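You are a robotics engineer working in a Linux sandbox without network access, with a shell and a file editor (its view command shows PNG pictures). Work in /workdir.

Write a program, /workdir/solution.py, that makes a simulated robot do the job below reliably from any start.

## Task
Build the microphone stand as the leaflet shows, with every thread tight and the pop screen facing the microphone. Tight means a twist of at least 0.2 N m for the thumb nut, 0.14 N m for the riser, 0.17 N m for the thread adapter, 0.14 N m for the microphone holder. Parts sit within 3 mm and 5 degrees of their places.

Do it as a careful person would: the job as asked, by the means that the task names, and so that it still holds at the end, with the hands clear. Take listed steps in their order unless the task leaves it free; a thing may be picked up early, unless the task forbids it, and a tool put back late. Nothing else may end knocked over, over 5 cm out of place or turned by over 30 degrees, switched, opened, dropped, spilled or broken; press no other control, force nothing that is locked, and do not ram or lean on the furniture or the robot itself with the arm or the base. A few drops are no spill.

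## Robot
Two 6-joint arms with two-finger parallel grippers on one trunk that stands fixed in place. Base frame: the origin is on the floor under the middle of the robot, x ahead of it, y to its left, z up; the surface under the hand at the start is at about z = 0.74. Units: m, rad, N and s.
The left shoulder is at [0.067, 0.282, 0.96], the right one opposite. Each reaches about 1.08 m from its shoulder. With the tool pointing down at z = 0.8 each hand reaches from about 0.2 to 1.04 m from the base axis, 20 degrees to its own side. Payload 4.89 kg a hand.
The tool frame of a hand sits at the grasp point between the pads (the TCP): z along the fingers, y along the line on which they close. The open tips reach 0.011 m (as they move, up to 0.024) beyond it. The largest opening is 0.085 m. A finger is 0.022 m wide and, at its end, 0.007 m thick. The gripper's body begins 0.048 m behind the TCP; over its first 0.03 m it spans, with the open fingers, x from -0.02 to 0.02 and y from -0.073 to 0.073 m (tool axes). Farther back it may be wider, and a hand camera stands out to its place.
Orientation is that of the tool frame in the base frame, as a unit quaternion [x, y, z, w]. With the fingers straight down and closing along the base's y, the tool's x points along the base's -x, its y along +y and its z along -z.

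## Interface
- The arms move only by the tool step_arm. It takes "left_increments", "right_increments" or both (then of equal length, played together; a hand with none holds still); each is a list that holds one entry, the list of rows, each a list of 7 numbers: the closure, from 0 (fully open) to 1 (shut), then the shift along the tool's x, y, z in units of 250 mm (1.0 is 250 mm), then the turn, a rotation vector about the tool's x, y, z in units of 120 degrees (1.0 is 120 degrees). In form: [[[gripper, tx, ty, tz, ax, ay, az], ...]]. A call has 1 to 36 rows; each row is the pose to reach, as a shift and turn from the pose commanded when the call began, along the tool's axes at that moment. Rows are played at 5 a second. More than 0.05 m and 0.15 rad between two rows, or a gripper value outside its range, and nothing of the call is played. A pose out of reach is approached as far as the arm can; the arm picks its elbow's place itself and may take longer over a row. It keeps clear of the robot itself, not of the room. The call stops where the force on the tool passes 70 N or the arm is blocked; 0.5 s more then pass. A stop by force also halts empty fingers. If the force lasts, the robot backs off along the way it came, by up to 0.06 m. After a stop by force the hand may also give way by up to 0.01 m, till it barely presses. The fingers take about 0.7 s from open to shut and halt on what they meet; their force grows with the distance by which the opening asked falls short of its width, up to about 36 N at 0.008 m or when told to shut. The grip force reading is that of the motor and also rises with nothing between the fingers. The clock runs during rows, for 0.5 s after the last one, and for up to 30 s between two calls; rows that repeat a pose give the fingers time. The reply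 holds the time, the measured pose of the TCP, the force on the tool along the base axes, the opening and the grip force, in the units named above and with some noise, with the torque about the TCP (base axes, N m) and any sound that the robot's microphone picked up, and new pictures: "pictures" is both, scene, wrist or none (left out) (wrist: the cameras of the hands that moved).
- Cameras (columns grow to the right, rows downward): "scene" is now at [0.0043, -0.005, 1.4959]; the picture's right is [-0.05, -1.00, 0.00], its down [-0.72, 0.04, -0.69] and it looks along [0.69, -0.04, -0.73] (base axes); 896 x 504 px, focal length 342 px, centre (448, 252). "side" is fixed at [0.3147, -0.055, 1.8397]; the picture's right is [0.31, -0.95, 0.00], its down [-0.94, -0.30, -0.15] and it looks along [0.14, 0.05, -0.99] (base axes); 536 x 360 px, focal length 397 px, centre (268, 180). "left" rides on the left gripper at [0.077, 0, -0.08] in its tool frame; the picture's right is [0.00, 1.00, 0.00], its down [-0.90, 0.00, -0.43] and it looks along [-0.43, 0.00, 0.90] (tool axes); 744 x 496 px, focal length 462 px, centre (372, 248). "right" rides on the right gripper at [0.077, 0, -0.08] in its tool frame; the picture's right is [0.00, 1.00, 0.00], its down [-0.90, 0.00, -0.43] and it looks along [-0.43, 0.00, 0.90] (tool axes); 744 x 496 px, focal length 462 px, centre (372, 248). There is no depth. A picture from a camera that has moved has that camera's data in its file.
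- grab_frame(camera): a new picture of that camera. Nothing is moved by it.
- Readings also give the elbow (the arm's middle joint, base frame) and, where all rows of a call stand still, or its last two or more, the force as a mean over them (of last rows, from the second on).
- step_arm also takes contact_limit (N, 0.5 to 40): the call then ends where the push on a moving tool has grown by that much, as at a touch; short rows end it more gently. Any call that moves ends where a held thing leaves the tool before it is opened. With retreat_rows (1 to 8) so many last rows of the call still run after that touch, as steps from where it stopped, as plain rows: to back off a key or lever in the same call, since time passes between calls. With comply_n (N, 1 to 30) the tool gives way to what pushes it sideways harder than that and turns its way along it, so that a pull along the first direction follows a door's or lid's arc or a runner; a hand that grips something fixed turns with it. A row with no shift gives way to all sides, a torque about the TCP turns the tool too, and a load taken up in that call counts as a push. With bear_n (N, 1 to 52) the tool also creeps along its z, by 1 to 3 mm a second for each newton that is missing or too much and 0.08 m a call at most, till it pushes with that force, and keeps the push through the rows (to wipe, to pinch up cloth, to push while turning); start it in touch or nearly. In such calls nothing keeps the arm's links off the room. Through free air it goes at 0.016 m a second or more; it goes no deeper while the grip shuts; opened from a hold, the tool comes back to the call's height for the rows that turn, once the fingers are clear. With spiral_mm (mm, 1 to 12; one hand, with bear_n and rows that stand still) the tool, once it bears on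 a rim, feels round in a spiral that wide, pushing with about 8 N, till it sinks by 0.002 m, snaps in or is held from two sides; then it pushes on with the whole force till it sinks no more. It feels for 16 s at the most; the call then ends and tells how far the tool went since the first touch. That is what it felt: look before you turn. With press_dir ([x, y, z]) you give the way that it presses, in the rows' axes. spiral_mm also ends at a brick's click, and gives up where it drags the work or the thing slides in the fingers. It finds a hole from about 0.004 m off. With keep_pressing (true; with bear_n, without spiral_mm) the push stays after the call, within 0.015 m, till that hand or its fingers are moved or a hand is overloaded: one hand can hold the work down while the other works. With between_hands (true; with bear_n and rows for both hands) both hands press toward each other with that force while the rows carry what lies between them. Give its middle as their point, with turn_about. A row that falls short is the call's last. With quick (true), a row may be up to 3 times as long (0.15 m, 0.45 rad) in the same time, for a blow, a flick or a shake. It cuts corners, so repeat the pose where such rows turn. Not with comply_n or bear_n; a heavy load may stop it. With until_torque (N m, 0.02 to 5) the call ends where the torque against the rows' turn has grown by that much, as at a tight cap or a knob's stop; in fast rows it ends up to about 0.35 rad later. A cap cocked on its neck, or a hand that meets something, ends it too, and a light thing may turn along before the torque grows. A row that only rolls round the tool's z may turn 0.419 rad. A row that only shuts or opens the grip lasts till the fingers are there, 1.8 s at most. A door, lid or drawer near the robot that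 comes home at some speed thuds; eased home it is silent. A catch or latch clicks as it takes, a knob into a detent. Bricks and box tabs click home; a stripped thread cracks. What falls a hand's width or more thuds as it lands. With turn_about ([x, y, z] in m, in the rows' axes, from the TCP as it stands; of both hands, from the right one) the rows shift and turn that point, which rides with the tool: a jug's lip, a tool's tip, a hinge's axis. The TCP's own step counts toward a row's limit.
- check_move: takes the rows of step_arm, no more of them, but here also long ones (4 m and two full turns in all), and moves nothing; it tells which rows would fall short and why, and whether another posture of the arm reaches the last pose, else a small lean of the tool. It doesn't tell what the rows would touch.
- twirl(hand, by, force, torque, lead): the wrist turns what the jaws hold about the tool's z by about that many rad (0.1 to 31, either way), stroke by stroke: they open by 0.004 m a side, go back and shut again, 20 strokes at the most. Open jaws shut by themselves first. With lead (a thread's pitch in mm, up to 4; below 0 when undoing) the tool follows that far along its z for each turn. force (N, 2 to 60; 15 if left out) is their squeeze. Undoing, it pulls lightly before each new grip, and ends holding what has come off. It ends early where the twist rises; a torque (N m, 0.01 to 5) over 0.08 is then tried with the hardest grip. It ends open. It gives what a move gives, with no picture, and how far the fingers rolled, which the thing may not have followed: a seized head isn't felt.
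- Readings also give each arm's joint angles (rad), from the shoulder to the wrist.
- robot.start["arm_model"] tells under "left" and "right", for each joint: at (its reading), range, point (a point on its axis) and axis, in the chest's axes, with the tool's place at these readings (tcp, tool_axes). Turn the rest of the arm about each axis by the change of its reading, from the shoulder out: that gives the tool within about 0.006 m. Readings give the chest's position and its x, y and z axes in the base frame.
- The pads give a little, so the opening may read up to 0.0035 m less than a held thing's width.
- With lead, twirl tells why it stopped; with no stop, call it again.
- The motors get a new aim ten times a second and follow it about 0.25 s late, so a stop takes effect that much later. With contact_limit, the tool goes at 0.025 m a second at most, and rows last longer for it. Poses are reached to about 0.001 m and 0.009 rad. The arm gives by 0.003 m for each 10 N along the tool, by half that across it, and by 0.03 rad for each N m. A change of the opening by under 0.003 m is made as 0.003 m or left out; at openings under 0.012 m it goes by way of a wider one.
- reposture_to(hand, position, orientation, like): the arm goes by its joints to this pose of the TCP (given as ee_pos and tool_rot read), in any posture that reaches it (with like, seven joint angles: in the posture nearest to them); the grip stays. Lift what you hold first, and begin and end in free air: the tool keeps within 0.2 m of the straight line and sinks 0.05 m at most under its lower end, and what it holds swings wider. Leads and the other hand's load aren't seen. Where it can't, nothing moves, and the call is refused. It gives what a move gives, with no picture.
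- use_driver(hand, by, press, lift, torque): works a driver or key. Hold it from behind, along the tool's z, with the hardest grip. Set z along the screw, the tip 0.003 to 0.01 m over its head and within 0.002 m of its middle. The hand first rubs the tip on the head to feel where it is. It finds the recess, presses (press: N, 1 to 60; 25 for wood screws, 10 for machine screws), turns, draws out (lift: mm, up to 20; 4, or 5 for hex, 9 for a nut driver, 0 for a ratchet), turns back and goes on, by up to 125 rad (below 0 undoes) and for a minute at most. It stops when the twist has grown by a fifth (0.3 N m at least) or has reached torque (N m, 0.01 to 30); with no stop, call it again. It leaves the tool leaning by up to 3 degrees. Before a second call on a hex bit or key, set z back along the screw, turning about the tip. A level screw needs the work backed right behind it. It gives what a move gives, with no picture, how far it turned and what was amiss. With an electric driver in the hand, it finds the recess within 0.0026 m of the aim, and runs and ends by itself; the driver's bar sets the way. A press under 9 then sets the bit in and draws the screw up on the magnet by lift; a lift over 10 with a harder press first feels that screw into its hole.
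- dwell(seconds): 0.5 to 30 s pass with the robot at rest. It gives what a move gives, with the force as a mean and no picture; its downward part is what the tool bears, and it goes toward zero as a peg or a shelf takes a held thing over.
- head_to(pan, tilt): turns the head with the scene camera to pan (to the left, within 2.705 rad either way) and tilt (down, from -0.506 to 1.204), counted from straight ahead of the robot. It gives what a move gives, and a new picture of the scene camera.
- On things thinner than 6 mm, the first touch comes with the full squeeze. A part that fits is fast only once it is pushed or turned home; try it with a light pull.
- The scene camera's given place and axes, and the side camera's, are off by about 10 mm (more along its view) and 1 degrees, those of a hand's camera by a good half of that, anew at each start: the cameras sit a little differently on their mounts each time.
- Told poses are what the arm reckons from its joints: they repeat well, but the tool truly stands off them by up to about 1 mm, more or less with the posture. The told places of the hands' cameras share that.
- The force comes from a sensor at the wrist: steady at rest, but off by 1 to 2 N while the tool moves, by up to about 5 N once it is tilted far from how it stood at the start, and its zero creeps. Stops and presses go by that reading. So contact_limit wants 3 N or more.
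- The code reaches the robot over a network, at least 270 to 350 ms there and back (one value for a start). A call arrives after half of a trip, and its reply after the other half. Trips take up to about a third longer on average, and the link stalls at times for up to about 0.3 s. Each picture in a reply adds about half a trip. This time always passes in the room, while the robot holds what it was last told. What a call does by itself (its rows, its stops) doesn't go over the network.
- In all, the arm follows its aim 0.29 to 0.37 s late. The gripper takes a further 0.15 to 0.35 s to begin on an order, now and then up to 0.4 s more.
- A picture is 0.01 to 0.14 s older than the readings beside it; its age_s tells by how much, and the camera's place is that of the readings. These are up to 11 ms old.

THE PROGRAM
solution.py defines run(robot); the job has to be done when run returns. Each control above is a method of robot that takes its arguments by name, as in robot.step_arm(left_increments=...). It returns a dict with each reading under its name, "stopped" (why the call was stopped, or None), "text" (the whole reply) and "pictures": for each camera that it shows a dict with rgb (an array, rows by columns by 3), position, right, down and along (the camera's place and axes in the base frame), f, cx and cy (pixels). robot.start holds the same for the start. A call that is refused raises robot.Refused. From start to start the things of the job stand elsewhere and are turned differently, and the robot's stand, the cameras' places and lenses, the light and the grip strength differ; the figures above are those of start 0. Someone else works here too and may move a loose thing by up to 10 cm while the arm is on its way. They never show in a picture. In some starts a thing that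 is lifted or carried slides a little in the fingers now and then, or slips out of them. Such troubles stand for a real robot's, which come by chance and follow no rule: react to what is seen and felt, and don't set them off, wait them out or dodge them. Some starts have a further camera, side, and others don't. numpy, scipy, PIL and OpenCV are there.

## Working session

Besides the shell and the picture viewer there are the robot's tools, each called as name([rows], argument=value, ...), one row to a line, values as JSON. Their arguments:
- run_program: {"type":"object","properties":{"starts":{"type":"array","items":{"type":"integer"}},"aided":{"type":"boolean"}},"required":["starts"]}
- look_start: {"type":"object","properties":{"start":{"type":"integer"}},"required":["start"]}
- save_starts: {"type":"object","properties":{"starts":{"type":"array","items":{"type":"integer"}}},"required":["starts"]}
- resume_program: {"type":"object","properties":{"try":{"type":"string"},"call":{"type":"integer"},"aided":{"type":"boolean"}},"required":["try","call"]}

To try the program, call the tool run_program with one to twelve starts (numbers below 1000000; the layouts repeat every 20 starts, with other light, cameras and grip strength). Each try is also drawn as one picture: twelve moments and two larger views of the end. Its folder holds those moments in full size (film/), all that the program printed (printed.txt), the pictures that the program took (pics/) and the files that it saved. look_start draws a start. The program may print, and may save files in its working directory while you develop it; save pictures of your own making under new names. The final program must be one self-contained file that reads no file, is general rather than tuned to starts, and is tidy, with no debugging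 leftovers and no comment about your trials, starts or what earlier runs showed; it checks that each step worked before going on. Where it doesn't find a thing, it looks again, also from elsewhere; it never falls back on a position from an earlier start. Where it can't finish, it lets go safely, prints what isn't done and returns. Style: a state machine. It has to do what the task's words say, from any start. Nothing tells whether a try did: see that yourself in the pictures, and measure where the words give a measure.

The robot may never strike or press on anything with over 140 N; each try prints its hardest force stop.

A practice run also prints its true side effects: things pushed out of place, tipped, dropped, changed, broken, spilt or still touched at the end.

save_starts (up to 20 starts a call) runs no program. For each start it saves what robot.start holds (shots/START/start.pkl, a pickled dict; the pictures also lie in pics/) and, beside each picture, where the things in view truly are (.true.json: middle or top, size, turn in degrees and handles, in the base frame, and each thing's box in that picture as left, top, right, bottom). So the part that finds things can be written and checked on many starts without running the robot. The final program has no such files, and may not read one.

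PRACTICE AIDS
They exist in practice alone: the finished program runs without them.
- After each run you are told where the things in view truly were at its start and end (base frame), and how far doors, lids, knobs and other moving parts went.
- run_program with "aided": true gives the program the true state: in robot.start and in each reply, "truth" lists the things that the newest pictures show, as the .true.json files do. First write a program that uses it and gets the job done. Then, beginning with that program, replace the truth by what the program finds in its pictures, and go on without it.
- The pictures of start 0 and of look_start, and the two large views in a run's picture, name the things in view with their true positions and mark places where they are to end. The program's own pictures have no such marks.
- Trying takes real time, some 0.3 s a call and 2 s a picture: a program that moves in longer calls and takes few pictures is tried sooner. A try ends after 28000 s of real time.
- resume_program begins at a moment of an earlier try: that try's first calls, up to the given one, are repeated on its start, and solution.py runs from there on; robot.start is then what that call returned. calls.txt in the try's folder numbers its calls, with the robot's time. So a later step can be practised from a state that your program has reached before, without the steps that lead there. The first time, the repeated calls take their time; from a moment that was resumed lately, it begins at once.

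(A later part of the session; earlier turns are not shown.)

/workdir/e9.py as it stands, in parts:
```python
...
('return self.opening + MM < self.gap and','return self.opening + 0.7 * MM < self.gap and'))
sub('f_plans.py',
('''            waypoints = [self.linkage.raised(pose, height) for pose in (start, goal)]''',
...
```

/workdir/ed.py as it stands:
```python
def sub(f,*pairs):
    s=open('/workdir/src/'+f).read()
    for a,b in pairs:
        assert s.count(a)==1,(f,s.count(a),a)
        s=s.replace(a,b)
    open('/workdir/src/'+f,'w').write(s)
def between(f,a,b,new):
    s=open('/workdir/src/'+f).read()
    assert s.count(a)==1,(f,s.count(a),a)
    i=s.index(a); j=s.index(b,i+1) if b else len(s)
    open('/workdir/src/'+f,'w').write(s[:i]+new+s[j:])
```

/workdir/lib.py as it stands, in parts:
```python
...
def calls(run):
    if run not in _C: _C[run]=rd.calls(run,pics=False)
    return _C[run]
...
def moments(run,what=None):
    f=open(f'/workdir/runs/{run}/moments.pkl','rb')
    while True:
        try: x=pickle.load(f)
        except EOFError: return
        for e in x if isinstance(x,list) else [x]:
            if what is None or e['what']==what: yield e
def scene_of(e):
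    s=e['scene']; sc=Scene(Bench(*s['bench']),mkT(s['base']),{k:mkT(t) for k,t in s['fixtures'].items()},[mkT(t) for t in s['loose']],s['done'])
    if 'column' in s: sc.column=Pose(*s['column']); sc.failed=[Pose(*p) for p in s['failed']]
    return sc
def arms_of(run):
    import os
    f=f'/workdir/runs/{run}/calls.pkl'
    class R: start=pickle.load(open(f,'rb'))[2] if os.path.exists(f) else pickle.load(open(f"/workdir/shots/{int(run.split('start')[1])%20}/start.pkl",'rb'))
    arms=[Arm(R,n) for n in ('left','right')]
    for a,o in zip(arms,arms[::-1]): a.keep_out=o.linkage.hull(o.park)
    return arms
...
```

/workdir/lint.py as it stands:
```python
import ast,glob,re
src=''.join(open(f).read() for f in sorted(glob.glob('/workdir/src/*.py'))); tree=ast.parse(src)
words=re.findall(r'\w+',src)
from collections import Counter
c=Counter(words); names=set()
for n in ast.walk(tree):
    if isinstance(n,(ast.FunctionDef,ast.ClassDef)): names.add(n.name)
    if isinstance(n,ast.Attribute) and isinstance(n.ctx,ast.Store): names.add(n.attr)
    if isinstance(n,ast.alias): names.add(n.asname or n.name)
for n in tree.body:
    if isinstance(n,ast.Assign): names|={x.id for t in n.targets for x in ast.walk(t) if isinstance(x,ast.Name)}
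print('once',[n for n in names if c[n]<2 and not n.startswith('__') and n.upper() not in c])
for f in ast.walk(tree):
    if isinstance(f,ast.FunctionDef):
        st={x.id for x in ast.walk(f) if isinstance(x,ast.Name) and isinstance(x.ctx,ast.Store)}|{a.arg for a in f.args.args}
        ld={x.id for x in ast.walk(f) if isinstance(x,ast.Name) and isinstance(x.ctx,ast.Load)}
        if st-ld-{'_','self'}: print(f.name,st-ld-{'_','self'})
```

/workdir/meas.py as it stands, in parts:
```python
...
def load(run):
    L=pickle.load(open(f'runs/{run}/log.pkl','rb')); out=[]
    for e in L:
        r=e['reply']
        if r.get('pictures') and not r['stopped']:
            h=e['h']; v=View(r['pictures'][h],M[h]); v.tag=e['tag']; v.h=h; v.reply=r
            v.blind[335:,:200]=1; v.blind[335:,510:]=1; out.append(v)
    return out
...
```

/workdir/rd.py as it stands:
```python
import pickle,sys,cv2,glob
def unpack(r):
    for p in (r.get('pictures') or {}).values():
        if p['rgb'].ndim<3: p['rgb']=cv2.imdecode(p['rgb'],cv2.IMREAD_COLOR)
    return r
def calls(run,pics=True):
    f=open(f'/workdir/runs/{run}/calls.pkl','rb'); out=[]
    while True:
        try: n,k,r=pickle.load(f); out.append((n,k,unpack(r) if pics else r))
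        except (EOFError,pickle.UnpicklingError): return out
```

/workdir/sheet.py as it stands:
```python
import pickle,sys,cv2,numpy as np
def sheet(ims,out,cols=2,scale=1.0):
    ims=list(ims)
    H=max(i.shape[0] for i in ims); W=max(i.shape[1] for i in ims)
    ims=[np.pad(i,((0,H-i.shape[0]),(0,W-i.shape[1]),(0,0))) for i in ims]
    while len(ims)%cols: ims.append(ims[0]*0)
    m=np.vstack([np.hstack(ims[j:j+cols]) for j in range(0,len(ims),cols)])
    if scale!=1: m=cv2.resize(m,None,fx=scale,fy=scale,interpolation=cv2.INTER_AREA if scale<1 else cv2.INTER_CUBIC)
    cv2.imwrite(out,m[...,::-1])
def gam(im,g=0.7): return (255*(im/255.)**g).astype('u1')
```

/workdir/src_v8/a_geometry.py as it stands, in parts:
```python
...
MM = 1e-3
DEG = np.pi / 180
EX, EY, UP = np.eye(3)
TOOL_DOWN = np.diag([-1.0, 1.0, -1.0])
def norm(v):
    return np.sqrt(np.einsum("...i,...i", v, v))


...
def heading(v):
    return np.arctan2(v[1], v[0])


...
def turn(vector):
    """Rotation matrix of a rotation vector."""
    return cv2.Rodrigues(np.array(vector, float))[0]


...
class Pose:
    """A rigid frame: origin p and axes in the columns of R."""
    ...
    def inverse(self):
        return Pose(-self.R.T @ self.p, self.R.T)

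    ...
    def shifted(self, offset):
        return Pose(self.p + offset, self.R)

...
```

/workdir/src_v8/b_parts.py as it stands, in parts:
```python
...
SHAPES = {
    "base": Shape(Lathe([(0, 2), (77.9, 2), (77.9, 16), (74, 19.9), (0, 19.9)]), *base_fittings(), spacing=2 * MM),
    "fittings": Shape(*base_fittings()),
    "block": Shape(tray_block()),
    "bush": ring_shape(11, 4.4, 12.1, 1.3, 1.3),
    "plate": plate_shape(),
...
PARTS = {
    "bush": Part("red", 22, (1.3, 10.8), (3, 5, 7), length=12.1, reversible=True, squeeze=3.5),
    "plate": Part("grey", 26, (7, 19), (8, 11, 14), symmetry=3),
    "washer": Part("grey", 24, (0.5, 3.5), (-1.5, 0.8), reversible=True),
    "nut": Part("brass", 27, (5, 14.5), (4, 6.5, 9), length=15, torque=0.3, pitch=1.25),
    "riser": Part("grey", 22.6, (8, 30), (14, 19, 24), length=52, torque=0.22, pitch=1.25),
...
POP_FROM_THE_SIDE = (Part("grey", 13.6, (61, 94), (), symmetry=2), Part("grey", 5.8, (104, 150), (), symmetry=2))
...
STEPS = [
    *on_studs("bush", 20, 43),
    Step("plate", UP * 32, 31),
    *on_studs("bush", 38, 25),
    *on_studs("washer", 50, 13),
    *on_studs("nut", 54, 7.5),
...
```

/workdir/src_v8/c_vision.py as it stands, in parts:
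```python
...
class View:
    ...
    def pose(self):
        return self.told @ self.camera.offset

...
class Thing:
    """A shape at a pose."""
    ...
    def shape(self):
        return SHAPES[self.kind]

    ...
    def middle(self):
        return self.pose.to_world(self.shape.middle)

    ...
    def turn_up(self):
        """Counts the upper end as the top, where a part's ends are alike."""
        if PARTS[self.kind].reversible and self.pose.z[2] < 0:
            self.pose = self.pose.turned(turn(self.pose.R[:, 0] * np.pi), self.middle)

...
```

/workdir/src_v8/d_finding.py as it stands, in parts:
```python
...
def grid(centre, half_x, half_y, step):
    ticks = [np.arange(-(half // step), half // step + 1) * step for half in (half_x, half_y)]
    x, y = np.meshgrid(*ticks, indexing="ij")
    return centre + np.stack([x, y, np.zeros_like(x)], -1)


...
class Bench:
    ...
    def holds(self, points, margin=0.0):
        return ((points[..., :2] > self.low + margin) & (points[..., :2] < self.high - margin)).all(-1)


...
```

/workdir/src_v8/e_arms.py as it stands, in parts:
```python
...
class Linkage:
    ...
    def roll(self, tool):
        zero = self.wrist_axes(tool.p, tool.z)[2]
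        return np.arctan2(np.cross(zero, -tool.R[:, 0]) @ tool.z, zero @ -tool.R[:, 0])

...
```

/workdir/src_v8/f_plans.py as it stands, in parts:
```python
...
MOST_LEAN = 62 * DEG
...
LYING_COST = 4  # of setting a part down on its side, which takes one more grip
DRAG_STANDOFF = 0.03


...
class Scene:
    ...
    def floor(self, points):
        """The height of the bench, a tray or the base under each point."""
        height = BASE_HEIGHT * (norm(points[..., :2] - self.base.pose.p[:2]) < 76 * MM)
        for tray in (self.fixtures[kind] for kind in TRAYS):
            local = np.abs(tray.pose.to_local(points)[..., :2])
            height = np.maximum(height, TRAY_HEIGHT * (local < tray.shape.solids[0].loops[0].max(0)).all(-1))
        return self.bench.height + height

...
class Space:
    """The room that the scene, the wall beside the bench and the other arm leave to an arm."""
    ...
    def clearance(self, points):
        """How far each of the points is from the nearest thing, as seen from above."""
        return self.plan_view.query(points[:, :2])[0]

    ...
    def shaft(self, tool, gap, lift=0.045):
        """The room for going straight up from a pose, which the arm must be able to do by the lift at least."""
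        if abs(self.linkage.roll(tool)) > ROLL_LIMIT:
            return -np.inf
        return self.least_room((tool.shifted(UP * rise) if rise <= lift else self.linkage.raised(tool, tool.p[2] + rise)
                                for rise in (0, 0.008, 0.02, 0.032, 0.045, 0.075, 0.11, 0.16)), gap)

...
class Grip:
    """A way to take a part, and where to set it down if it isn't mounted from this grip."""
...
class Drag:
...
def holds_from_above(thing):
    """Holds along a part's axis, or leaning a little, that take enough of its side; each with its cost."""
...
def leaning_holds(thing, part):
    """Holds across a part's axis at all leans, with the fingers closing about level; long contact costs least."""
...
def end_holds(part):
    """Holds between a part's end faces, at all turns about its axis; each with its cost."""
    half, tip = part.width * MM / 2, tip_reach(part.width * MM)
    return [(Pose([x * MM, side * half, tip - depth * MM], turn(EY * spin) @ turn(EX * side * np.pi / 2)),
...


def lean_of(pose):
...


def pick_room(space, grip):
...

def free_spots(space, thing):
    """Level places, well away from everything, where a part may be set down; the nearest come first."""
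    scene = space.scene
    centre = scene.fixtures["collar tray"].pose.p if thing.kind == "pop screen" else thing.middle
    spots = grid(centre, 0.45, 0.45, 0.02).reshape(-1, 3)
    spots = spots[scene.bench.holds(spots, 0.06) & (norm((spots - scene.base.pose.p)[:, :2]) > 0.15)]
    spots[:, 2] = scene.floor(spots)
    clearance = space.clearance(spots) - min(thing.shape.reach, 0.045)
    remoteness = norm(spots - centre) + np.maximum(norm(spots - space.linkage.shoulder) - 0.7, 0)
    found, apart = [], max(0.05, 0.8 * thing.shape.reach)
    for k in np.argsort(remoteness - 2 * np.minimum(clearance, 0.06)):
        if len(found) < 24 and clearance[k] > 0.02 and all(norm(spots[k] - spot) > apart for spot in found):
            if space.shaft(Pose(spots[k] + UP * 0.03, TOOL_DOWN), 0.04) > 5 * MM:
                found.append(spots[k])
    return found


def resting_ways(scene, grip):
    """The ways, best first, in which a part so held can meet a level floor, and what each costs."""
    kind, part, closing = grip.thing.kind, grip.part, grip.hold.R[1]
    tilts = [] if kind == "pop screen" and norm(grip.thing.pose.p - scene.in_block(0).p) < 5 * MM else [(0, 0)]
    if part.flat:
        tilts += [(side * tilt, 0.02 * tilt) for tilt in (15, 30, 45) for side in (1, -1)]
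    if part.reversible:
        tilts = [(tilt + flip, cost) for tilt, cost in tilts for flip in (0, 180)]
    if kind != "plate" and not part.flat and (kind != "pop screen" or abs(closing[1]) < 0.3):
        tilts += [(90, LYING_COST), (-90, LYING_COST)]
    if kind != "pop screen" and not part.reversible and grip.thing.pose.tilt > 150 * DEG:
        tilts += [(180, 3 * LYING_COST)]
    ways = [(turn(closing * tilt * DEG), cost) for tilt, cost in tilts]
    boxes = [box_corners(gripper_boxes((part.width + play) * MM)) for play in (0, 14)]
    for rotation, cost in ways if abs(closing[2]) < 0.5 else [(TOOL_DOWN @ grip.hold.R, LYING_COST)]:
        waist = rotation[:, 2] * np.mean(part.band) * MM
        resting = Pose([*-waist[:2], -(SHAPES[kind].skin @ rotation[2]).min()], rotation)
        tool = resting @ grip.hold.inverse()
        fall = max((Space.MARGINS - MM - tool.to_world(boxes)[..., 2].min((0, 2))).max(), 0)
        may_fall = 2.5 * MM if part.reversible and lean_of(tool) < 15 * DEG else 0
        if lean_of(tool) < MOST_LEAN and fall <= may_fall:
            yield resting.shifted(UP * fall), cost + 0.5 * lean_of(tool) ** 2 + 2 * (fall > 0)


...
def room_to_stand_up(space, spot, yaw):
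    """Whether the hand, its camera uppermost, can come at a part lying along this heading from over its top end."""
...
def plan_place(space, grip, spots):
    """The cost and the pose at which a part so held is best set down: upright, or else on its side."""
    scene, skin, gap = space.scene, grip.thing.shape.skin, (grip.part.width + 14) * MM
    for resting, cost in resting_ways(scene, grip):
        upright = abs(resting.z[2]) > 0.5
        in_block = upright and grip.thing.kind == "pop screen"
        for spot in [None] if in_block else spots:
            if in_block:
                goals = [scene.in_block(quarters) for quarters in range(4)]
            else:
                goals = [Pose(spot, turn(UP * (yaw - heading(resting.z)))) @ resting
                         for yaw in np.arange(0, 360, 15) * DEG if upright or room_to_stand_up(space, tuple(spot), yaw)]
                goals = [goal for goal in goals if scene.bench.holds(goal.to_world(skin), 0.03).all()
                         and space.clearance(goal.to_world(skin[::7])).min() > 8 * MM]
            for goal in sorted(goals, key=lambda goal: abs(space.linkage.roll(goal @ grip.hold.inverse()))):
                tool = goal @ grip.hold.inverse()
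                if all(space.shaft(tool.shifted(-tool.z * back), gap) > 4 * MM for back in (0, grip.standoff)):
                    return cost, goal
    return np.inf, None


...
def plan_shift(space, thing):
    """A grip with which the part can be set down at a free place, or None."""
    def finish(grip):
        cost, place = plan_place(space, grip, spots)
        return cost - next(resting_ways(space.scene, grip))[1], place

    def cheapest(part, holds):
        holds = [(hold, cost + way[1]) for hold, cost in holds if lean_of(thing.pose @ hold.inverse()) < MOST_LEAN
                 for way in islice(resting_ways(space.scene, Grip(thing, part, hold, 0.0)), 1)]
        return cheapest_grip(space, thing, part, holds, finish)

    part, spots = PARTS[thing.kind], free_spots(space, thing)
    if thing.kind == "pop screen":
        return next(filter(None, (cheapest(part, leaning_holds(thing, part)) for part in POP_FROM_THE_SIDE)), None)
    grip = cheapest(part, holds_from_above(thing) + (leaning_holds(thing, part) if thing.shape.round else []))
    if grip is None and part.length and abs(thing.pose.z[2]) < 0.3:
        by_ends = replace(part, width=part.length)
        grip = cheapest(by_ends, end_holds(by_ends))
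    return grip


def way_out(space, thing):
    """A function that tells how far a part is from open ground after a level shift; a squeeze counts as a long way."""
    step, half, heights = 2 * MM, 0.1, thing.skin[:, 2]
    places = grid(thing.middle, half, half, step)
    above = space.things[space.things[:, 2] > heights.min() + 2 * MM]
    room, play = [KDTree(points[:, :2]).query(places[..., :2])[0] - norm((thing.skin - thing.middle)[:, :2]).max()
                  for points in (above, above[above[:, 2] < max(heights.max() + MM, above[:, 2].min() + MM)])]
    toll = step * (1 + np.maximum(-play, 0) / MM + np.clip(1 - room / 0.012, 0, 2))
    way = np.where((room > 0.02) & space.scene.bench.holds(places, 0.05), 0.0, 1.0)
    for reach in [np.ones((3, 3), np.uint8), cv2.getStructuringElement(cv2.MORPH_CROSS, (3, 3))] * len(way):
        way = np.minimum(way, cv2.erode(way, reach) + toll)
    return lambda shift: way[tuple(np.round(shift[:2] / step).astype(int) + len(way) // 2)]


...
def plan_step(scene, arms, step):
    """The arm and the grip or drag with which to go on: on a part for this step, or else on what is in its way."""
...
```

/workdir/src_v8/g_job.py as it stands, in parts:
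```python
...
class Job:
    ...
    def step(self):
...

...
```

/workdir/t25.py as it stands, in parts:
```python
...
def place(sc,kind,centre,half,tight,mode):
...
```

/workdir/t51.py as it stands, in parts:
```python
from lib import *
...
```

View /workdir/v.png

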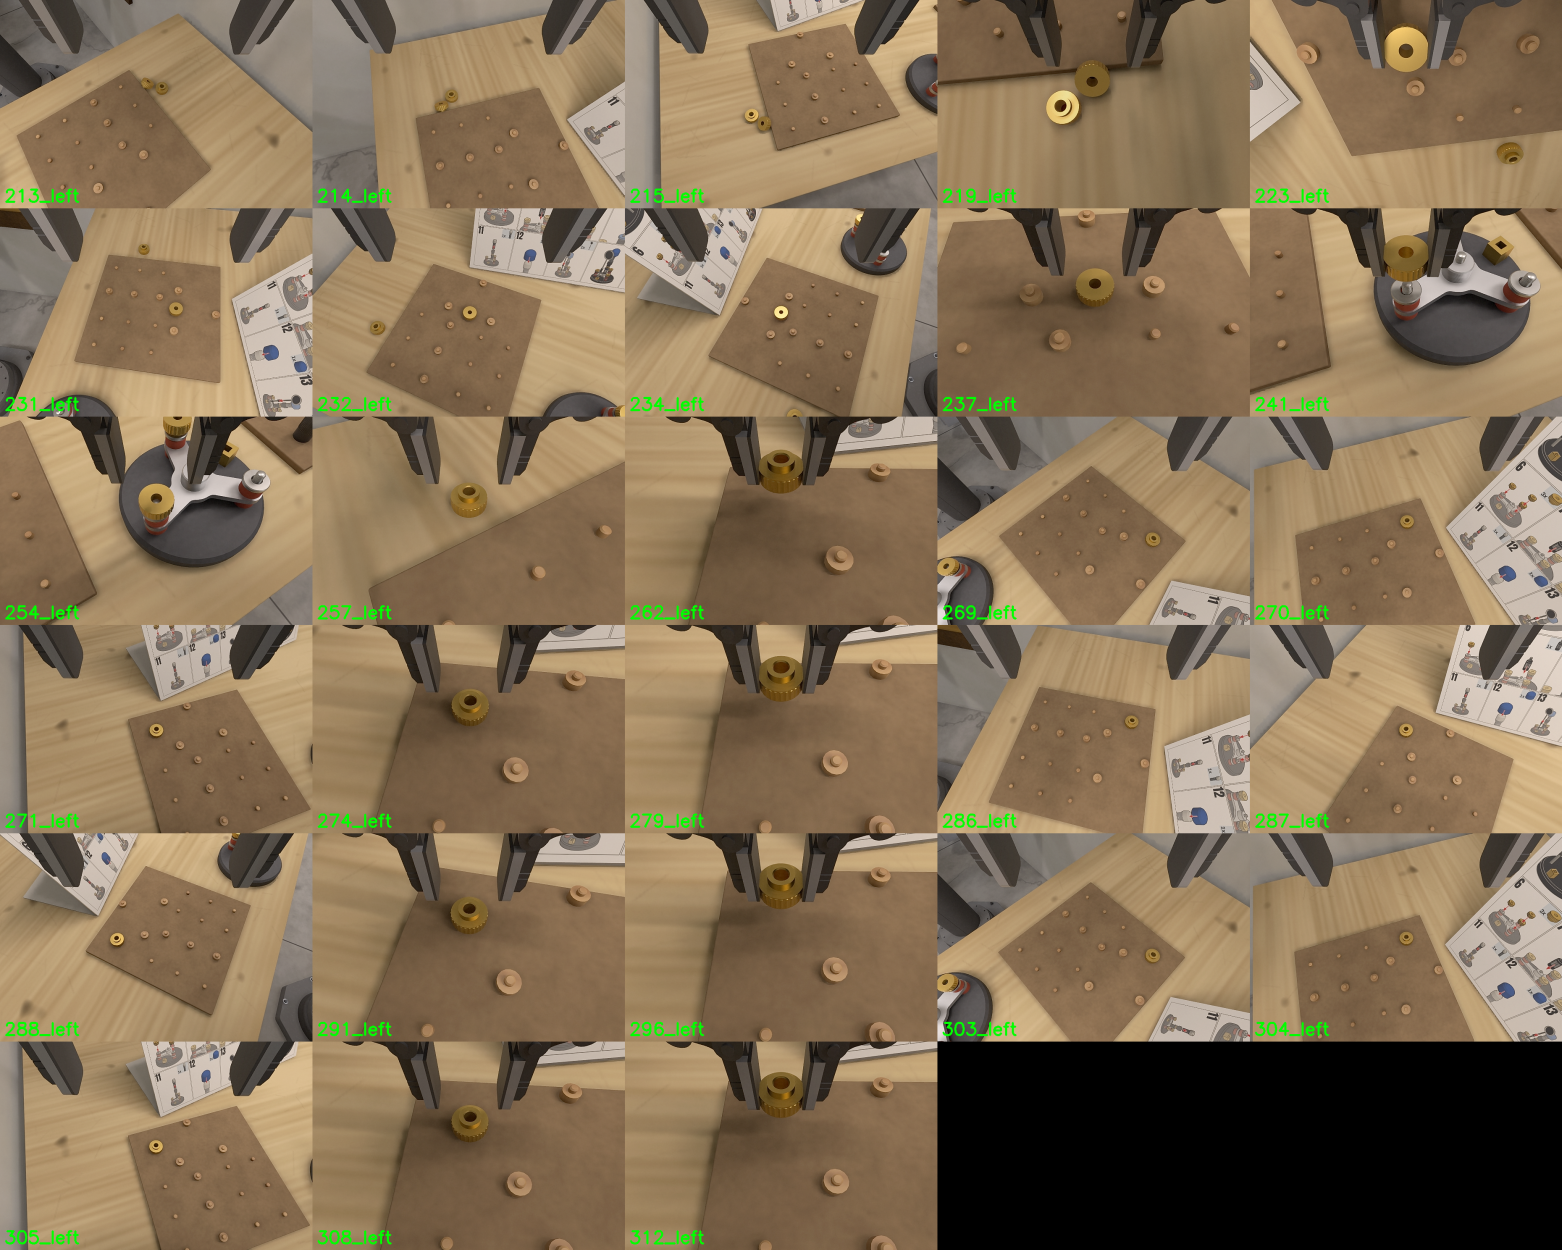

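```bash
cd /workdir && cat > t60.py <<'E'
from t51 import *
run='035_start1069'; arms=arms_of(run)
e=[e for e in moments(run,'choose') if e['scene']['done']==12][0]
def make(p):
    sc=scene_of(e); sc.loose=[t for t in sc.loose if t.kind!='nut']
    z=sc.floor(np.array([*p,0.]))+15*MM
    nut=Thing('nut',Pose([*p,z],turn(EX*np.pi)),.85,True); sc.loose.append(nut); return sc,nut
def tell(plan):
    if not plan: return None
    a,g=plan
    if isinstance(g,Drag): return 'drag'
    return a.name,round(g.cost,1),'lean',round(lean_of(g.tool)/DEG),g.place and (np.round(g.place.p,2),round(g.place.tilt/DEG))
if __name__=='__main__':
    sc,nut=make((.904,.313)); print(sc.bench,sc.base.pose.p,{k:t.pose.p for k,t in sc.fixtures.items()})
    t0=time.time(); print(tell(plan_step(sc,arms,STEPS[12])),time.time()-t0)
    for arm in arms:
        sp=Space(sc,arm,[nut]); spots=free_spots(sp,nut); part=PARTS['nut']
        print(arm.name,len(spots),[ (np.round(s[:2],2).tolist(),sum(room_to_stand_up(sp,tuple(s),y) for y in np.arange(0,360,15)*DEG)) for s in spots])
        hs=[(h,c) for h,c in leaning_holds(nut,part) if lean_of(nut.pose@h.inverse())<MOST_LEAN]
        ok=[(h,c) for h,c in hs if any(w[1]<10 for w in resting_ways(sc,Grip(nut,part,h,0.)))]
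        rooms=[pick_room(sp,Grip(nut,part,h,36*MM)) for h,c in ok]
        print(len(hs),len(ok),'clear',sum(r>-.7*MM for r in rooms),sorted({round(lean_of(nut.pose@h.inverse())/DEG) for h,c in ok}))
        for (h,c),r in zip(ok,rooms):
            t=nut.pose@h.inverse()
            if r>-.7*MM: print('   ',round(lean_of(t)/DEG),round(heading(t.z)/DEG),round(arm.linkage.roll(t),1),round(r*1e3,1),round(c,1),plan_place(sp,Grip(nut,part,h,36*MM),spots)[0])
E
OMP_NUM_THREADS=1 timeout 550 python3 t60.py | head -70
```

```text
Bench(height=np.float64(0.739862513296109), low=array([ 0.6 , -0.62]), high=array([1.19, 0.57])) [ 0.72 -0.03  0.74] {'washer tray': array([0.82, 0.23, 0.74]), 'collar tray': array([ 0.82, -0.28,  0.74]), 'leaflet': array([1.02, 0.07, 0.74])}
('left', np.float64(12.5), 'lean', 0, (array([0.9 , 0.31, 0.76]), 180)) 8.594655990600586
left 4 [([0.9, 0.31], 2), ([0.88, 0.23], 3), ([0.9, 0.17], 0), ([0.86, 0.03], 1)]
5130 1584 clear 9 [30, 40, 50, 60]
    50 90 1.3 2.4 1.7 12.380771774733384
    50 70 1.8 8.0 1.7 12.380771774733384
    50 50 2.3 12.0 1.7 12.380771774733384
    50 30 2.7 12.0 1.7 12.380771774733384
    60 70 1.8 1.8 1.4 12.548311355616075
    40 90 -1.8 6.2 2.0 12.243693935829366
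    40 50 -0.9 1.9 2.0 12.243693935829368
    40 90 -1.8 6.3 2.0 12.243693935829366
    40 50 -0.9 -0.1 2.0 12.243693935829368
right 2 [([0.86, -0.09], 0), ([0.9, -0.13], 0)]
5130 1584 clear 0 [30, 40, 50, 60]
```

```bash
cd /workdir && cat > t61.py <<'E'
# one scene per layout and step, from the logged runs
from lib import *
out={}
for f in sorted(glob.glob('runs/0[23]*_start*/moments.pkl'),reverse=True):
    run=f.split('/')[1]; L=int(run.split('start')[1])%20
    import os
    if not os.path.exists(f'runs/{run}/calls.pkl') or not run.startswith(('035','026','025','024','023','022','021','020')): continue
    if all((L,d) in out for d in (10,12,13,15,16,17,18)): continue
    for e in moments(run,'choose'):
        s=e['scene']
        if s and (L,s['done']) not in out and s['done']>0: out[L,s['done']]=(run,dict(scene=s))
pickle.dump(out,open('scenes.pkl','wb'))
print({L:sum((L,d) in out for d in range(20)) for L in range(20)})
E
OMP_NUM_THREADS=1 python3 t61.py; grep -n "class Bench" -A22 src/d_finding.py; grep -n "def reach" -A4 src/a_geometry.py; grep -n "self.reach" src/a_geometry.py
```

```text
{0: 19, 1: 19, 2: 19, 3: 19, 4: 19, 5: 19, 6: 19, 7: 19, 8: 19, 9: 19, 10: 19, 11: 19, 12: 0, 13: 19, 14: 19, 15: 19, 16: 19, 17: 0, 18: 19, 19: 0}
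87:class Bench:
88-    height: float
89-    low: np.ndarray
90-    high: np.ndarray
91-
92-    def holds(self, points, margin=0.0):
93-        return ((points[..., :2] > self.low + margin) & (points[..., :2] < self.high - margin)).all(-1)
94-
95-
96-def find_bench(views, centre):
97-    """The bench top around a point of it."""
98-    points = grid(centre, 0.6, 0.9, 5 * MM)
99-    tone, count = tone_at(views, "bench", points)
100-    wood, seen = tone > 0.45, count > 0
101-    limits = []
102-    for axis in (0, 1):
103-        across = np.abs(points[..., 1 - axis] - centre[1 - axis]) < (0.5, 0.12)[axis]
104-        share = (wood & across).sum(1 - axis) / np.maximum((seen & across).sum(1 - axis), 1)
105-        places = points[..., axis].mean(1 - axis)[share > 0.3]
106-        limits.append((places.min(), places.max()))
107-    return Bench(centre[2], *np.array(limits).T)
108-
109-
250:        self.reach = norm(self.skin - self.middle).max()
260:        near = np.flatnonzero((miss < self.reach) & (closest > -self.reach))
263:            half = np.sqrt(self.reach ** 2 - miss[near] ** 2)
```

```bash
cd /workdir && cat > t62.py <<'E'
# planner chain for an upside-down or lying part: how many grips till it can be mounted
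from t60 import *
import lib,os
SC=pickle.load(open('scenes.pkl','rb')); _A={}
def arms_for(run):
    if run not in _A: _A[run]=arms_of(run)
    return _A[run]
def setup(L,d,seed,mode):
    run,e=SC[L,d]; sc=scene_of(e); sc.failed=[]; step=STEPS[d]; rng=np.random.default_rng(seed*1000+L*20+d)
    mine=[t for t in sc.loose if t.kind==step.kind]; sc.loose=[t for t in sc.loose if t not in mine]
    sp=Space(sc,arms_for(run)[0]); tray=sc.fixtures['washer tray' if d<13 else 'collar tray'].pose.p
    while True:
        p=tray+np.r_[rng.uniform(-.17,.17,2),0]; R=turn(EX*np.pi) if mode=='flip' else turn(UP*rng.uniform(0,6.3))@turn(EX*np.pi/2)
        skin=SHAPES[step.kind].skin@R.T+p; fl=sc.floor(skin)
        if not sc.bench.holds(p,.04) or np.ptp(fl)>0 or fl[0]>sc.bench.height+.015 or sp.clearance(skin).min()<.004: continue
        t=Thing(step.kind,Pose(p+UP*(fl[0]-skin[:,2].min()),R),.85,mode=='flip'); sc.loose.append(t); return sc,arms_for(run),t
def chain(sc,arms,d,most=7):
    out=[]
    for k in range(most):
        plan=plan_step(sc,arms,STEPS[d])
        if plan is None: return out+['NONE']
        a,g=plan; t=g.thing
        if isinstance(g,Drag): t.pose=t.pose.shifted(g.shift); out.append('drag'); continue
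        if g.place is None: return out+['ok']
        out.append(f"{a.name[0]}{'' if t.kind==STEPS[d].kind else '*'}{g.place.tilt/DEG:.0f}@{g.place.p[0]:.2f},{g.place.p[1]:.2f}")
        sc.loose.remove(t); n=Thing(t.kind,g.place,.9); n.standing=bool(abs(n.pose.z[2])>np.cos(3*DEG)); n.turn_up(); sc.loose.append(n)
        if hasattr(sc,'used'): sc.used.append(n.middle)
    return out+['LOOP']
if __name__=='__main__':
    k=int(sys.argv[1]); ds=eval(sys.argv[2]); mode=sys.argv[3]; seed=int(sys.argv[4])
    for L,d in [(L,d) for d in ds for L in range(20) if (L,d) in SC][k::2]:
        sc,arms,t=setup(L,d,seed,mode); t0=time.time()
        print(L,STEPS[d].kind,np.round(t.middle[:2],2),*chain(sc,arms,d,5),f'{time.time()-t0:.0f}s',flush=True)
E
(OMP_NUM_THREADS=1 timeout 570 python3 t62.py 0 "[12,15,13]" flip 0 > o1.txt 2>&1 &  OMP_NUM_THREADS=1 timeout 570 python3 t62.py 1 "[12,15,13]" flip 0 > o2.txt 2>&1; wait); cat o1.txt o2.txt | sort -k2,2 -k1,1n
```

```text
0 adapter [ 0.56 -0.43] r90@0.55,-0.48 r0@0.56,-0.47 ok 10s
1 adapter [ 0.61 -0.29] r90@0.54,-0.47 r0@0.55,-0.48 ok 9s
2 adapter [ 0.53 -0.38] l90@0.46,-0.11 r0@0.47,-0.10 ok 10s
3 adapter [ 0.62 -0.12] l90@0.42,0.05 l0@0.42,0.07 ok 10s
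4 adapter [ 0.74 -0.15] r90@0.65,-0.47 r0@0.66,-0.47 ok 12s
5 adapter [ 0.5  -0.36] r90@0.51,-0.41 r0@0.52,-0.42 ok 9s
6 adapter [ 0.73 -0.37] r180@0.71,-0.49 r90@0.66,-0.53 r0@0.67,-0.53 ok 18s
7 adapter [ 0.46 -0.25] l90@0.35,-0.11 r0@0.36,-0.10 ok 9s
8 adapter [ 0.59 -0.22] r90@0.62,-0.42 r0@0.64,-0.42 ok 11s
9 adapter [ 0.66 -0.42] r90@0.65,-0.50 r0@0.66,-0.50 ok 10s
10 adapter [ 0.75 -0.45] r90@0.73,-0.47 r0@0.73,-0.48 ok 9s
11 adapter [ 0.52 -0.42] r90@0.52,-0.45 r0@0.53,-0.46 ok 9s
13 adapter [ 0.51 -0.4 ] r90@0.50,-0.41 r0@0.51,-0.43 ok 8s
14 adapter [ 0.39 -0.43] r90@0.47,-0.54 r0@0.47,-0.52 ok 10s
15 adapter [ 0.66 -0.05] l90@0.42,0.02 l0@0.42,0.01 ok 12s
16 adapter [ 0.56 -0.18] l90@0.71,0.13 l0@0.70,0.06 ok 11s
18 adapter [ 0.71 -0.14] l90@0.65,0.15 l0@0.65,0.16 ok 10s
0 nut [0.53 0.38] l90@0.70,0.23 l0@0.71,0.28 ok 11s
1 nut [0.62 0.17] l90@0.56,0.04 l0@0.56,0.01 ok 13s
2 nut [0.63 0.39] l90@0.58,0.29 l0@0.71,0.19 ok 11s
3 nut [0.68 0.16] l90@0.67,0.23 l0@0.66,0.24 ok 12s
4 nut [0.56 0.35] l90@0.79,-0.02 l0@0.80,-0.05 ok 18s
5 nut [0.76 0.11] l90@0.72,0.06 l0@0.74,0.01 ok 11s
6 nut [0.83 0.27] l180@0.81,0.27 l180@0.81,0.27 l180@0.81,0.27 l180@0.81,0.27 l180@0.81,0.27 LOOP 55s
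7 nut [0.36 0.24] r90@0.35,0.02 l0@0.36,0.02 ok 10s
8 nut [0.4  0.24] l90@0.61,0.28 l0@0.64,0.28 ok 10s
9 nut [0.65 0.09] l90@0.87,0.24 l0@0.89,0.31 ok 16s
10 nut [0.64 0.16] l90@0.71,0.21 l0@0.70,0.20 ok 11s
11 nut [0.68 0.15] l90@0.52,-0.12 r0@0.52,-0.09 ok 12s
13 nut [0.64 0.23] l90@0.63,0.27 l0@0.64,0.27 ok 9s
14 nut [0.59 0.3 ] l90@0.58,0.30 l0@0.59,0.32 ok 10s
15 nut [0.59 0.16] l90@0.65,0.23 l0@0.65,0.24 ok 10s
16 nut [0.54 0.38] l90@0.59,0.50 l0@0.70,0.40 ok 11s
18 nut [0.63 0.27] l90@0.64,0.19 l0@0.65,0.15 ok 12s
0 riser [ 0.47 -0.13] r90@0.66,-0.48 r0@0.64,-0.49 ok 11s
1 riser [ 0.69 -0.33] r90@0.71,-0.52 r0@0.69,-0.53 ok 12s
2 riser [ 0.46 -0.22] l90@0.46,-0.11 r0@0.46,-0.09 ok 9s
3 riser [ 0.49 -0.02] l90@0.43,0.07 l0@0.43,0.09 ok 11s
4 riser [ 0.78 -0.44] r90@0.74,-0.49 r0@0.71,-0.50 ok 10s
5 riser [ 0.52 -0.35] l90@0.79,0.09 l0@0.74,0.05 ok 9s
6 riser [ 0.87 -0.29] r90@0.81,-0.48 r0@0.75,-0.50 ok 10s
7 riser [ 0.47 -0.14] l90@0.38,-0.08 r0@0.39,-0.06 ok 9s
8 riser [ 0.52 -0.18] l90@0.72,0.06 l0@0.68,0.07 ok 11s
9 riser [ 0.82 -0.37] r90@0.73,-0.51 r0@0.71,-0.53 ok 10s
10 riser [ 0.66 -0.23] r90@0.72,-0.48 r0@0.69,-0.49 ok 12s
11 riser [ 0.51 -0.32] l90@0.53,-0.08 r0@0.53,-0.05 ok 9s
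13 riser [ 0.72 -0.12] l90@0.54,-0.06 r0@0.54,-0.03 ok 9s
14 riser [ 0.45 -0.37] r90@0.50,-0.53 r0@0.51,-0.56 ok 11s
15 riser [ 0.61 -0.19] r90@0.60,-0.40 r0@0.58,-0.42 ok 10s
16 riser [ 0.73 -0.32] r90@0.63,-0.39 r0@0.66,-0.40 ok 9s
18 riser [ 0.67 -0.42] r90@0.72,-0.47 r0@0.70,-0.49 ok 11s
```

```bash
cd /workdir && cat > t63.py <<'E'
from t62 import *
def study(sc,arms,nut):
    print(sc.bench,sc.base.pose.p,{k:np.round(t.pose.p[:2],2) for k,t in sc.fixtures.items()})
    arm=arms[0]; sp=Space(sc,arm,[nut]); part=PARTS['nut']; Y=np.arange(0,360,15)*DEG
    g=grid(nut.middle,.45,.45,.02); P=g.reshape(-1,3); P[:,2]=sc.floor(P); cl=sp.clearance(P)-nut.shape.reach
    ok=sc.bench.holds(P,.06)&(norm((P-sc.base.pose.p)[:,:2])>.15)
    hs=[(h,c) for h,c in leaning_holds(nut,part) if lean_of(nut.pose@h.inverse())<MOST_LEAN]
    hs=[(h,c) for h,c in hs if any(w[1]<10 for w in resting_ways(sc,Grip(nut,part,h,0.))) and pick_room(sp,Grip(nut,part,h,36*MM))>-.7*MM]
    print('holds',[(round(lean_of(nut.pose@h.inverse())/DEG),round(h.R[0,2],1)) for h,c in hs])
    n=g.shape[1]; rows=[]
    for k,p in enumerate(P):
        ch=' '
        if ok[k] and cl[k]>.008:
            ch='.' 
            if sp.shaft(Pose(p+UP*.03,TOOL_DOWN),.04)>5*MM:
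                ch='o' if cl[k]>.02 else '-'
                if any(plan_place(sp,Grip(nut,part,h,36*MM),[p])[0]<10 for h,c in hs[::2]): ch='#' if cl[k]>.02 else '+'
        rows.append(ch)
    A=np.array(rows).reshape(g.shape[:2])
    for i in range(len(A))[::-1]:
        if (A[i]!=' ').any(): print(f'{g[i,0,0]:.2f}',''.join(A[i][::-1]))
    print('y from',g[0,-1,1],'to',g[0,0,1])
if sys.argv[1]=='6':
    sc,arms,t=setup(6,12,0,'flip'); t.pose.p[:2]=.81,.27; study(sc,arms,t)
else:
    sc,nut=make((.904,.313)); study(sc,arms,nut)
E
(OMP_NUM_THREADS=1 timeout 570 python3 t63.py 6 > o1.txt 2>&1 &  OMP_NUM_THREADS=1 timeout 570 python3 t63.py 9 > o2.txt 2>&1; wait); cat o1.txt o2.txt
```

```text
Bench(height=np.float64(0.7403373455982654), low=array([ 0.5 , -0.62]), high=array([1.2 , 0.57])) [ 0.66 -0.03  0.74] {'washer tray': array([0.71, 0.23]), 'collar tray': array([ 0.71, -0.3 ]), 'leaflet': array([ 0.88, -0.01])}
holds [(50, np.float64(-0.8)), (50, np.float64(-0.8)), (50, np.float64(-0.8)), (50, np.float64(-0.8)), (60, np.float64(-0.9)), (40, np.float64(0.6)), (40, np.float64(0.6)), (40, np.float64(0.6)), (40, np.float64(0.6)), (40, np.float64(0.6)), (40, np.float64(0.6)), (40, np.float64(0.6)), (40, np.float64(0.6)), (40, np.float64(0.6)), (40, np.float64(0.6)), (40, np.float64(0.6)), (40, np.float64(0.6))]
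1.13           ...................................
1.11           ...................................
1.09           ...................................
1.07           ...................................
1.05           ...................................
1.03           ...............                    
1.01           ...............                    
0.99           ...............                    
0.97           ........o......                    
0.95           ........oooo...                    
0.93           ........oooo...                    
0.91           ........oooo...                    
0.89           ........oooo...                    
0.87           ........                           
0.85           .......               .-----...... 
0.83           .......               .ooooooo.... 
0.81           .......  -ooo- +###-  .oooooooo... 
0.79           .......  -o---#++-#-  .#       oo. 
0.77           .......  -.   #   .-  .          . 
0.75           .......  -.   -   .-             . 
0.73           .......                            
0.71           .......    .                       
0.69           .......  --o  -+ ---               
0.67           .......    .                       
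0.65           .......    .                       
0.63           .......    .  .+ ++                
0.61           .......    .                       
0.59           .......                            
0.57           .......                           .
y from 0.71 to -0.16999999999999998
Bench(height=np.float64(0.739862513296109), low=array([ 0.6 , -0.62]), high=array([1.19, 0.57])) [ 0.72 -0.03  0.74] {'washer tray': array([0.82, 0.23]), 'collar tray': array([ 0.82, -0.28]), 'leaflet': array([1.02, 0.07])}
holds [(50, np.float64(-0.8)), (50, np.float64(-0.8)), (50, np.float64(-0.8)), (50, np.float64(-0.8)), (60, np.float64(-0.9)), (40, np.float64(0.6)), (40, np.float64(0.6)), (40, np.float64(0.6)), (40, np.float64(0.6))]
1.12              .........                       
1.10              .........                       
1.08              .........                       
1.06              .........                       
1.04              .........                       
1.02              ..........                    ..
1.00              ..........               .......
0.98              ..........         .............
0.96              ......               ...........
0.94              ......               ...........
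0.92              ......  ----   .---  ...........
0.90              ......  -ooo---ooo-  ...........
0.88              ......  -o  -o-  --  .oo........
0.86              ......  -.   o    -  .oo     ...
0.84              ......  -    ..  .   .         .
0.82              ......    .                     
0.80              ......    .   .                 
0.78              ......    .   .                 
0.76              ......    .                     
0.74              ......    -   - +-              
0.72              ......    .   .                 
0.70              ......                          
0.68              ......                          
0.66              ......                          
y from 0.753 to -0.127
```

```bash
cd /workdir && cat > e10.py <<'E'
from ed import *
sub('f_plans.py',
('''DRAG_STANDOFF = 0.03
''','''UPENDED_COST = 12  # of setting it down on its head again, only to have it elsewhere
DRAG_STANDOFF = 0.03
'''),
('''def free_spots(space, thing):
    """Level places, well away from everything, where a part may be set down; the nearest come first."""''',
'''def free_spots(space, thing, leeway=0.02):
    """Level places where a part may be set down with this much room around it; the nearest come first."""'''),
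('''    found, apart = [], max(0.05, 0.8 * thing.shape.reach)''','''    found, apart = [], max(2.5 * leeway, 0.8 * thing.shape.reach)'''),
('''clearance[k] > 0.02 and all(''','''clearance[k] > leeway and all('''),
('''        tilts += [(180, 3 * LYING_COST)]''','''        tilts += [(180, UPENDED_COST)]'''),
('''    """The cost and the pose at which a part so held is best set down: upright, or else on its side."""''',
'''    """The cost and the pose at which a part so held is best set down: upright, on its side, or between the arms."""'''),
('''        for spot in [None] if in_block else spots:
''','''        if cost >= UPENDED_COST:
            spots = sorted((spot for spot in spots if norm(spot - grip.thing.middle) > 0.06), key=lambda p: abs(p[1]))
        for spot in [None] if in_block else spots:
'''))
between('f_plans.py','''    part, spots = PARTS[thing.kind], free_spots(space, thing)''','''def way_out''',
'''    part, spots = PARTS[thing.kind], free_spots(space, thing)
    if thing.kind == "pop screen":
        return next(filter(None, (cheapest(part, leaning_holds(thing, part)) for part in POP_FROM_THE_SIDE)), None)
    holds = holds_from_above(thing) + (leaning_holds(thing, part) if thing.shape.round else [])
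    grip = cheapest(part, holds)
    if grip is None or grip.cost >= UPENDED_COST:
        spots += free_spots(space, thing, 0.01)
        grip = cheapest(part, holds)
    if grip is None and part.length and abs(thing.pose.z[2]) < 0.3:
        by_ends = replace(part, width=part.length)
        grip = cheapest(by_ends, end_holds(by_ends))
    return grip


''')
E
python3 e10.py && python3 lint.py; awk 'length>120' src/*.py; cat > t64.py <<'E'
from t62 import *
k=int(sys.argv[1]); jobs=[('fix',9,(.904,.313)),('fix',6,(.81,.27)),('fix',6,(.83,.27))]+[('flip',L,s) for s in range(1,int(sys.argv[2])) for L in (6,9,4,1,11)]
for mode,L,s in jobs[k::2]:
    if mode=='fix':
        if L==9: sc,t=make(s); A=arms
        else: sc,A,t=setup(L,12,0,'flip'); t.pose.p[:2]=s
    else: sc,A,t=setup(L,12,s,mode)
    t0=time.time(); print(L,mode,np.round(t.middle[:2],2),*chain(sc,A,12,5),f'{time.time()-t0:.0f}s',flush=True)
E
(OMP_NUM_THREADS=1 timeout 570 python3 t64.py 0 9 > o1.txt 2>&1 &  OMP_NUM_THREADS=1 timeout 570 python3 t64.py 1 9 > o2.txt 2>&1; wait); cat o1.txt o2.txt | sort -k1,1n
```

```text
once []
sides {'spacing'}
1 flip [0.54 0.39] l90@0.52,0.04 l0@0.52,0.01 ok 11s
1 flip [0.61 0.08] l90@0.52,-0.01 r0@0.53,-0.00 ok 11s
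1 flip [0.61 0.28] l90@0.74,0.23 l0@0.55,0.03 ok 11s
1 flip [0.63 0.4 ] l90@0.76,0.18 l0@0.73,0.24 ok 12s
1 flip [0.73 0.21] l90@0.52,-0.01 r0@0.53,-0.01 ok 11s
1 flip [0.74 0.28] l90@0.57,0.03 l0@0.56,0.02 ok 12s
1 flip [0.75 0.33] l90@0.76,0.18 l0@0.73,0.23 ok 11s
1 flip [0.83 0.3 ] l90@0.74,0.23 l0@0.75,0.28 ok 14s
4 flip [0.55 0.19] l90@0.78,0.24 l0@0.79,0.15 ok 19s
4 flip [0.56 0.31] l90@0.65,0.18 l0@0.80,0.16 ok 22s
4 flip [0.65 0.17] l90@0.82,0.20 l0@0.81,0.16 ok 16s
4 flip [0.75 0.12] l90@0.79,0.15 l0@0.79,0.15 ok 15s
4 flip [0.78 0.16] l90@0.78,0.15 l0@0.80,0.15 ok 13s
4 flip [0.81 0.15] l90@0.81,0.16 l0@0.81,0.15 ok 15s
4 flip [0.87 0.39] l90@0.79,0.02 l0@0.81,-0.03 ok 12s
4 flip [0.88 0.34] l90@0.63,0.21 l0@0.77,0.32 ok 12s
6 fix [0.81 0.27] l90@0.77,0.24 l0@0.81,-0.07 ok 22s
6 fix [0.83 0.27] l90@0.62,0.21 l0@0.77,0.23 ok 25s
6 flip [0.55 0.37] l90@0.62,0.21 l0@0.77,0.23 ok 23s
6 flip [0.62 0.39] l90@0.79,0.22 l0@0.78,0.23 ok 19s
6 flip [0.67 0.4 ] l90@0.70,0.23 l0@0.79,0.24 ok 14s
6 flip [0.74 0.32] r90@0.65,0.15 l0@0.76,0.23 ok 13s
6 flip [0.76 0.22] l90@0.80,0.17 l0@0.80,0.16 ok 13s
6 flip [0.8  0.17] l90@0.80,0.18 l0@0.80,0.17 ok 13s
6 flip [0.8  0.29] l90@0.79,0.23 l0@0.80,0.17 ok 15s
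6 flip [0.82 0.13] l90@0.80,0.16 l0@0.80,0.15 ok 16s
9 fix [0.9  0.31] l180@0.86,0.03 l180@0.86,0.13 l180@0.86,0.03 l180@0.86,0.13 l180@0.86,0.03 LOOP 99s
9 flip [0.65 0.13] l90@0.88,0.24 l0@0.89,0.31 ok 19s
9 flip [0.78 0.29] l90@0.74,0.22 l0@0.88,0.24 ok 22s
9 flip [0.8  0.25] l180@0.88,0.03 l90@0.73,0.15 l0@0.89,0.31 ok 39s
9 flip [0.88 0.16] l90@0.75,0.23 l0@0.88,0.24 ok 24s
9 flip [0.91 0.33] l90@0.87,0.24 l0@0.89,0.31 ok 11s
9 flip [0.93 0.07] l180@0.87,0.03 l180@0.85,0.13 l180@0.87,0.03 l180@0.85,0.13 l180@0.87,0.03 LOOP 106s
9 flip [0.93 0.38] l90@0.80,0.23 l0@0.89,0.24 ok 12s
9 flip [0.98 0.34] l90@0.75,0.23 l0@0.88,0.22 ok 14s
11 flip [0.51 0.32] r90@0.53,0.01 l0@0.53,0.01 ok 9s
11 flip [0.51 0.36] r90@0.51,0.04 l0@0.51,0.02 ok 9s
11 flip [0.54 0.39] l90@0.52,0.04 l0@0.52,0.03 ok 9s
11 flip [0.72 0.14] l90@0.74,0.22 l0@0.74,0.32 ok 9s
11 flip [0.74 0.27] l90@0.53,0.02 l0@0.54,0.03 ok 11s
11 flip [0.77 0.18] l90@0.75,0.23 l0@0.55,0.02 ok 9s
11 flip [0.83 0.14] l90@0.53,-0.05 r0@0.53,-0.04 ok 10s
11 flip [0.83 0.14] l90@0.75,0.23 l0@0.55,0.02 ok 13s
```

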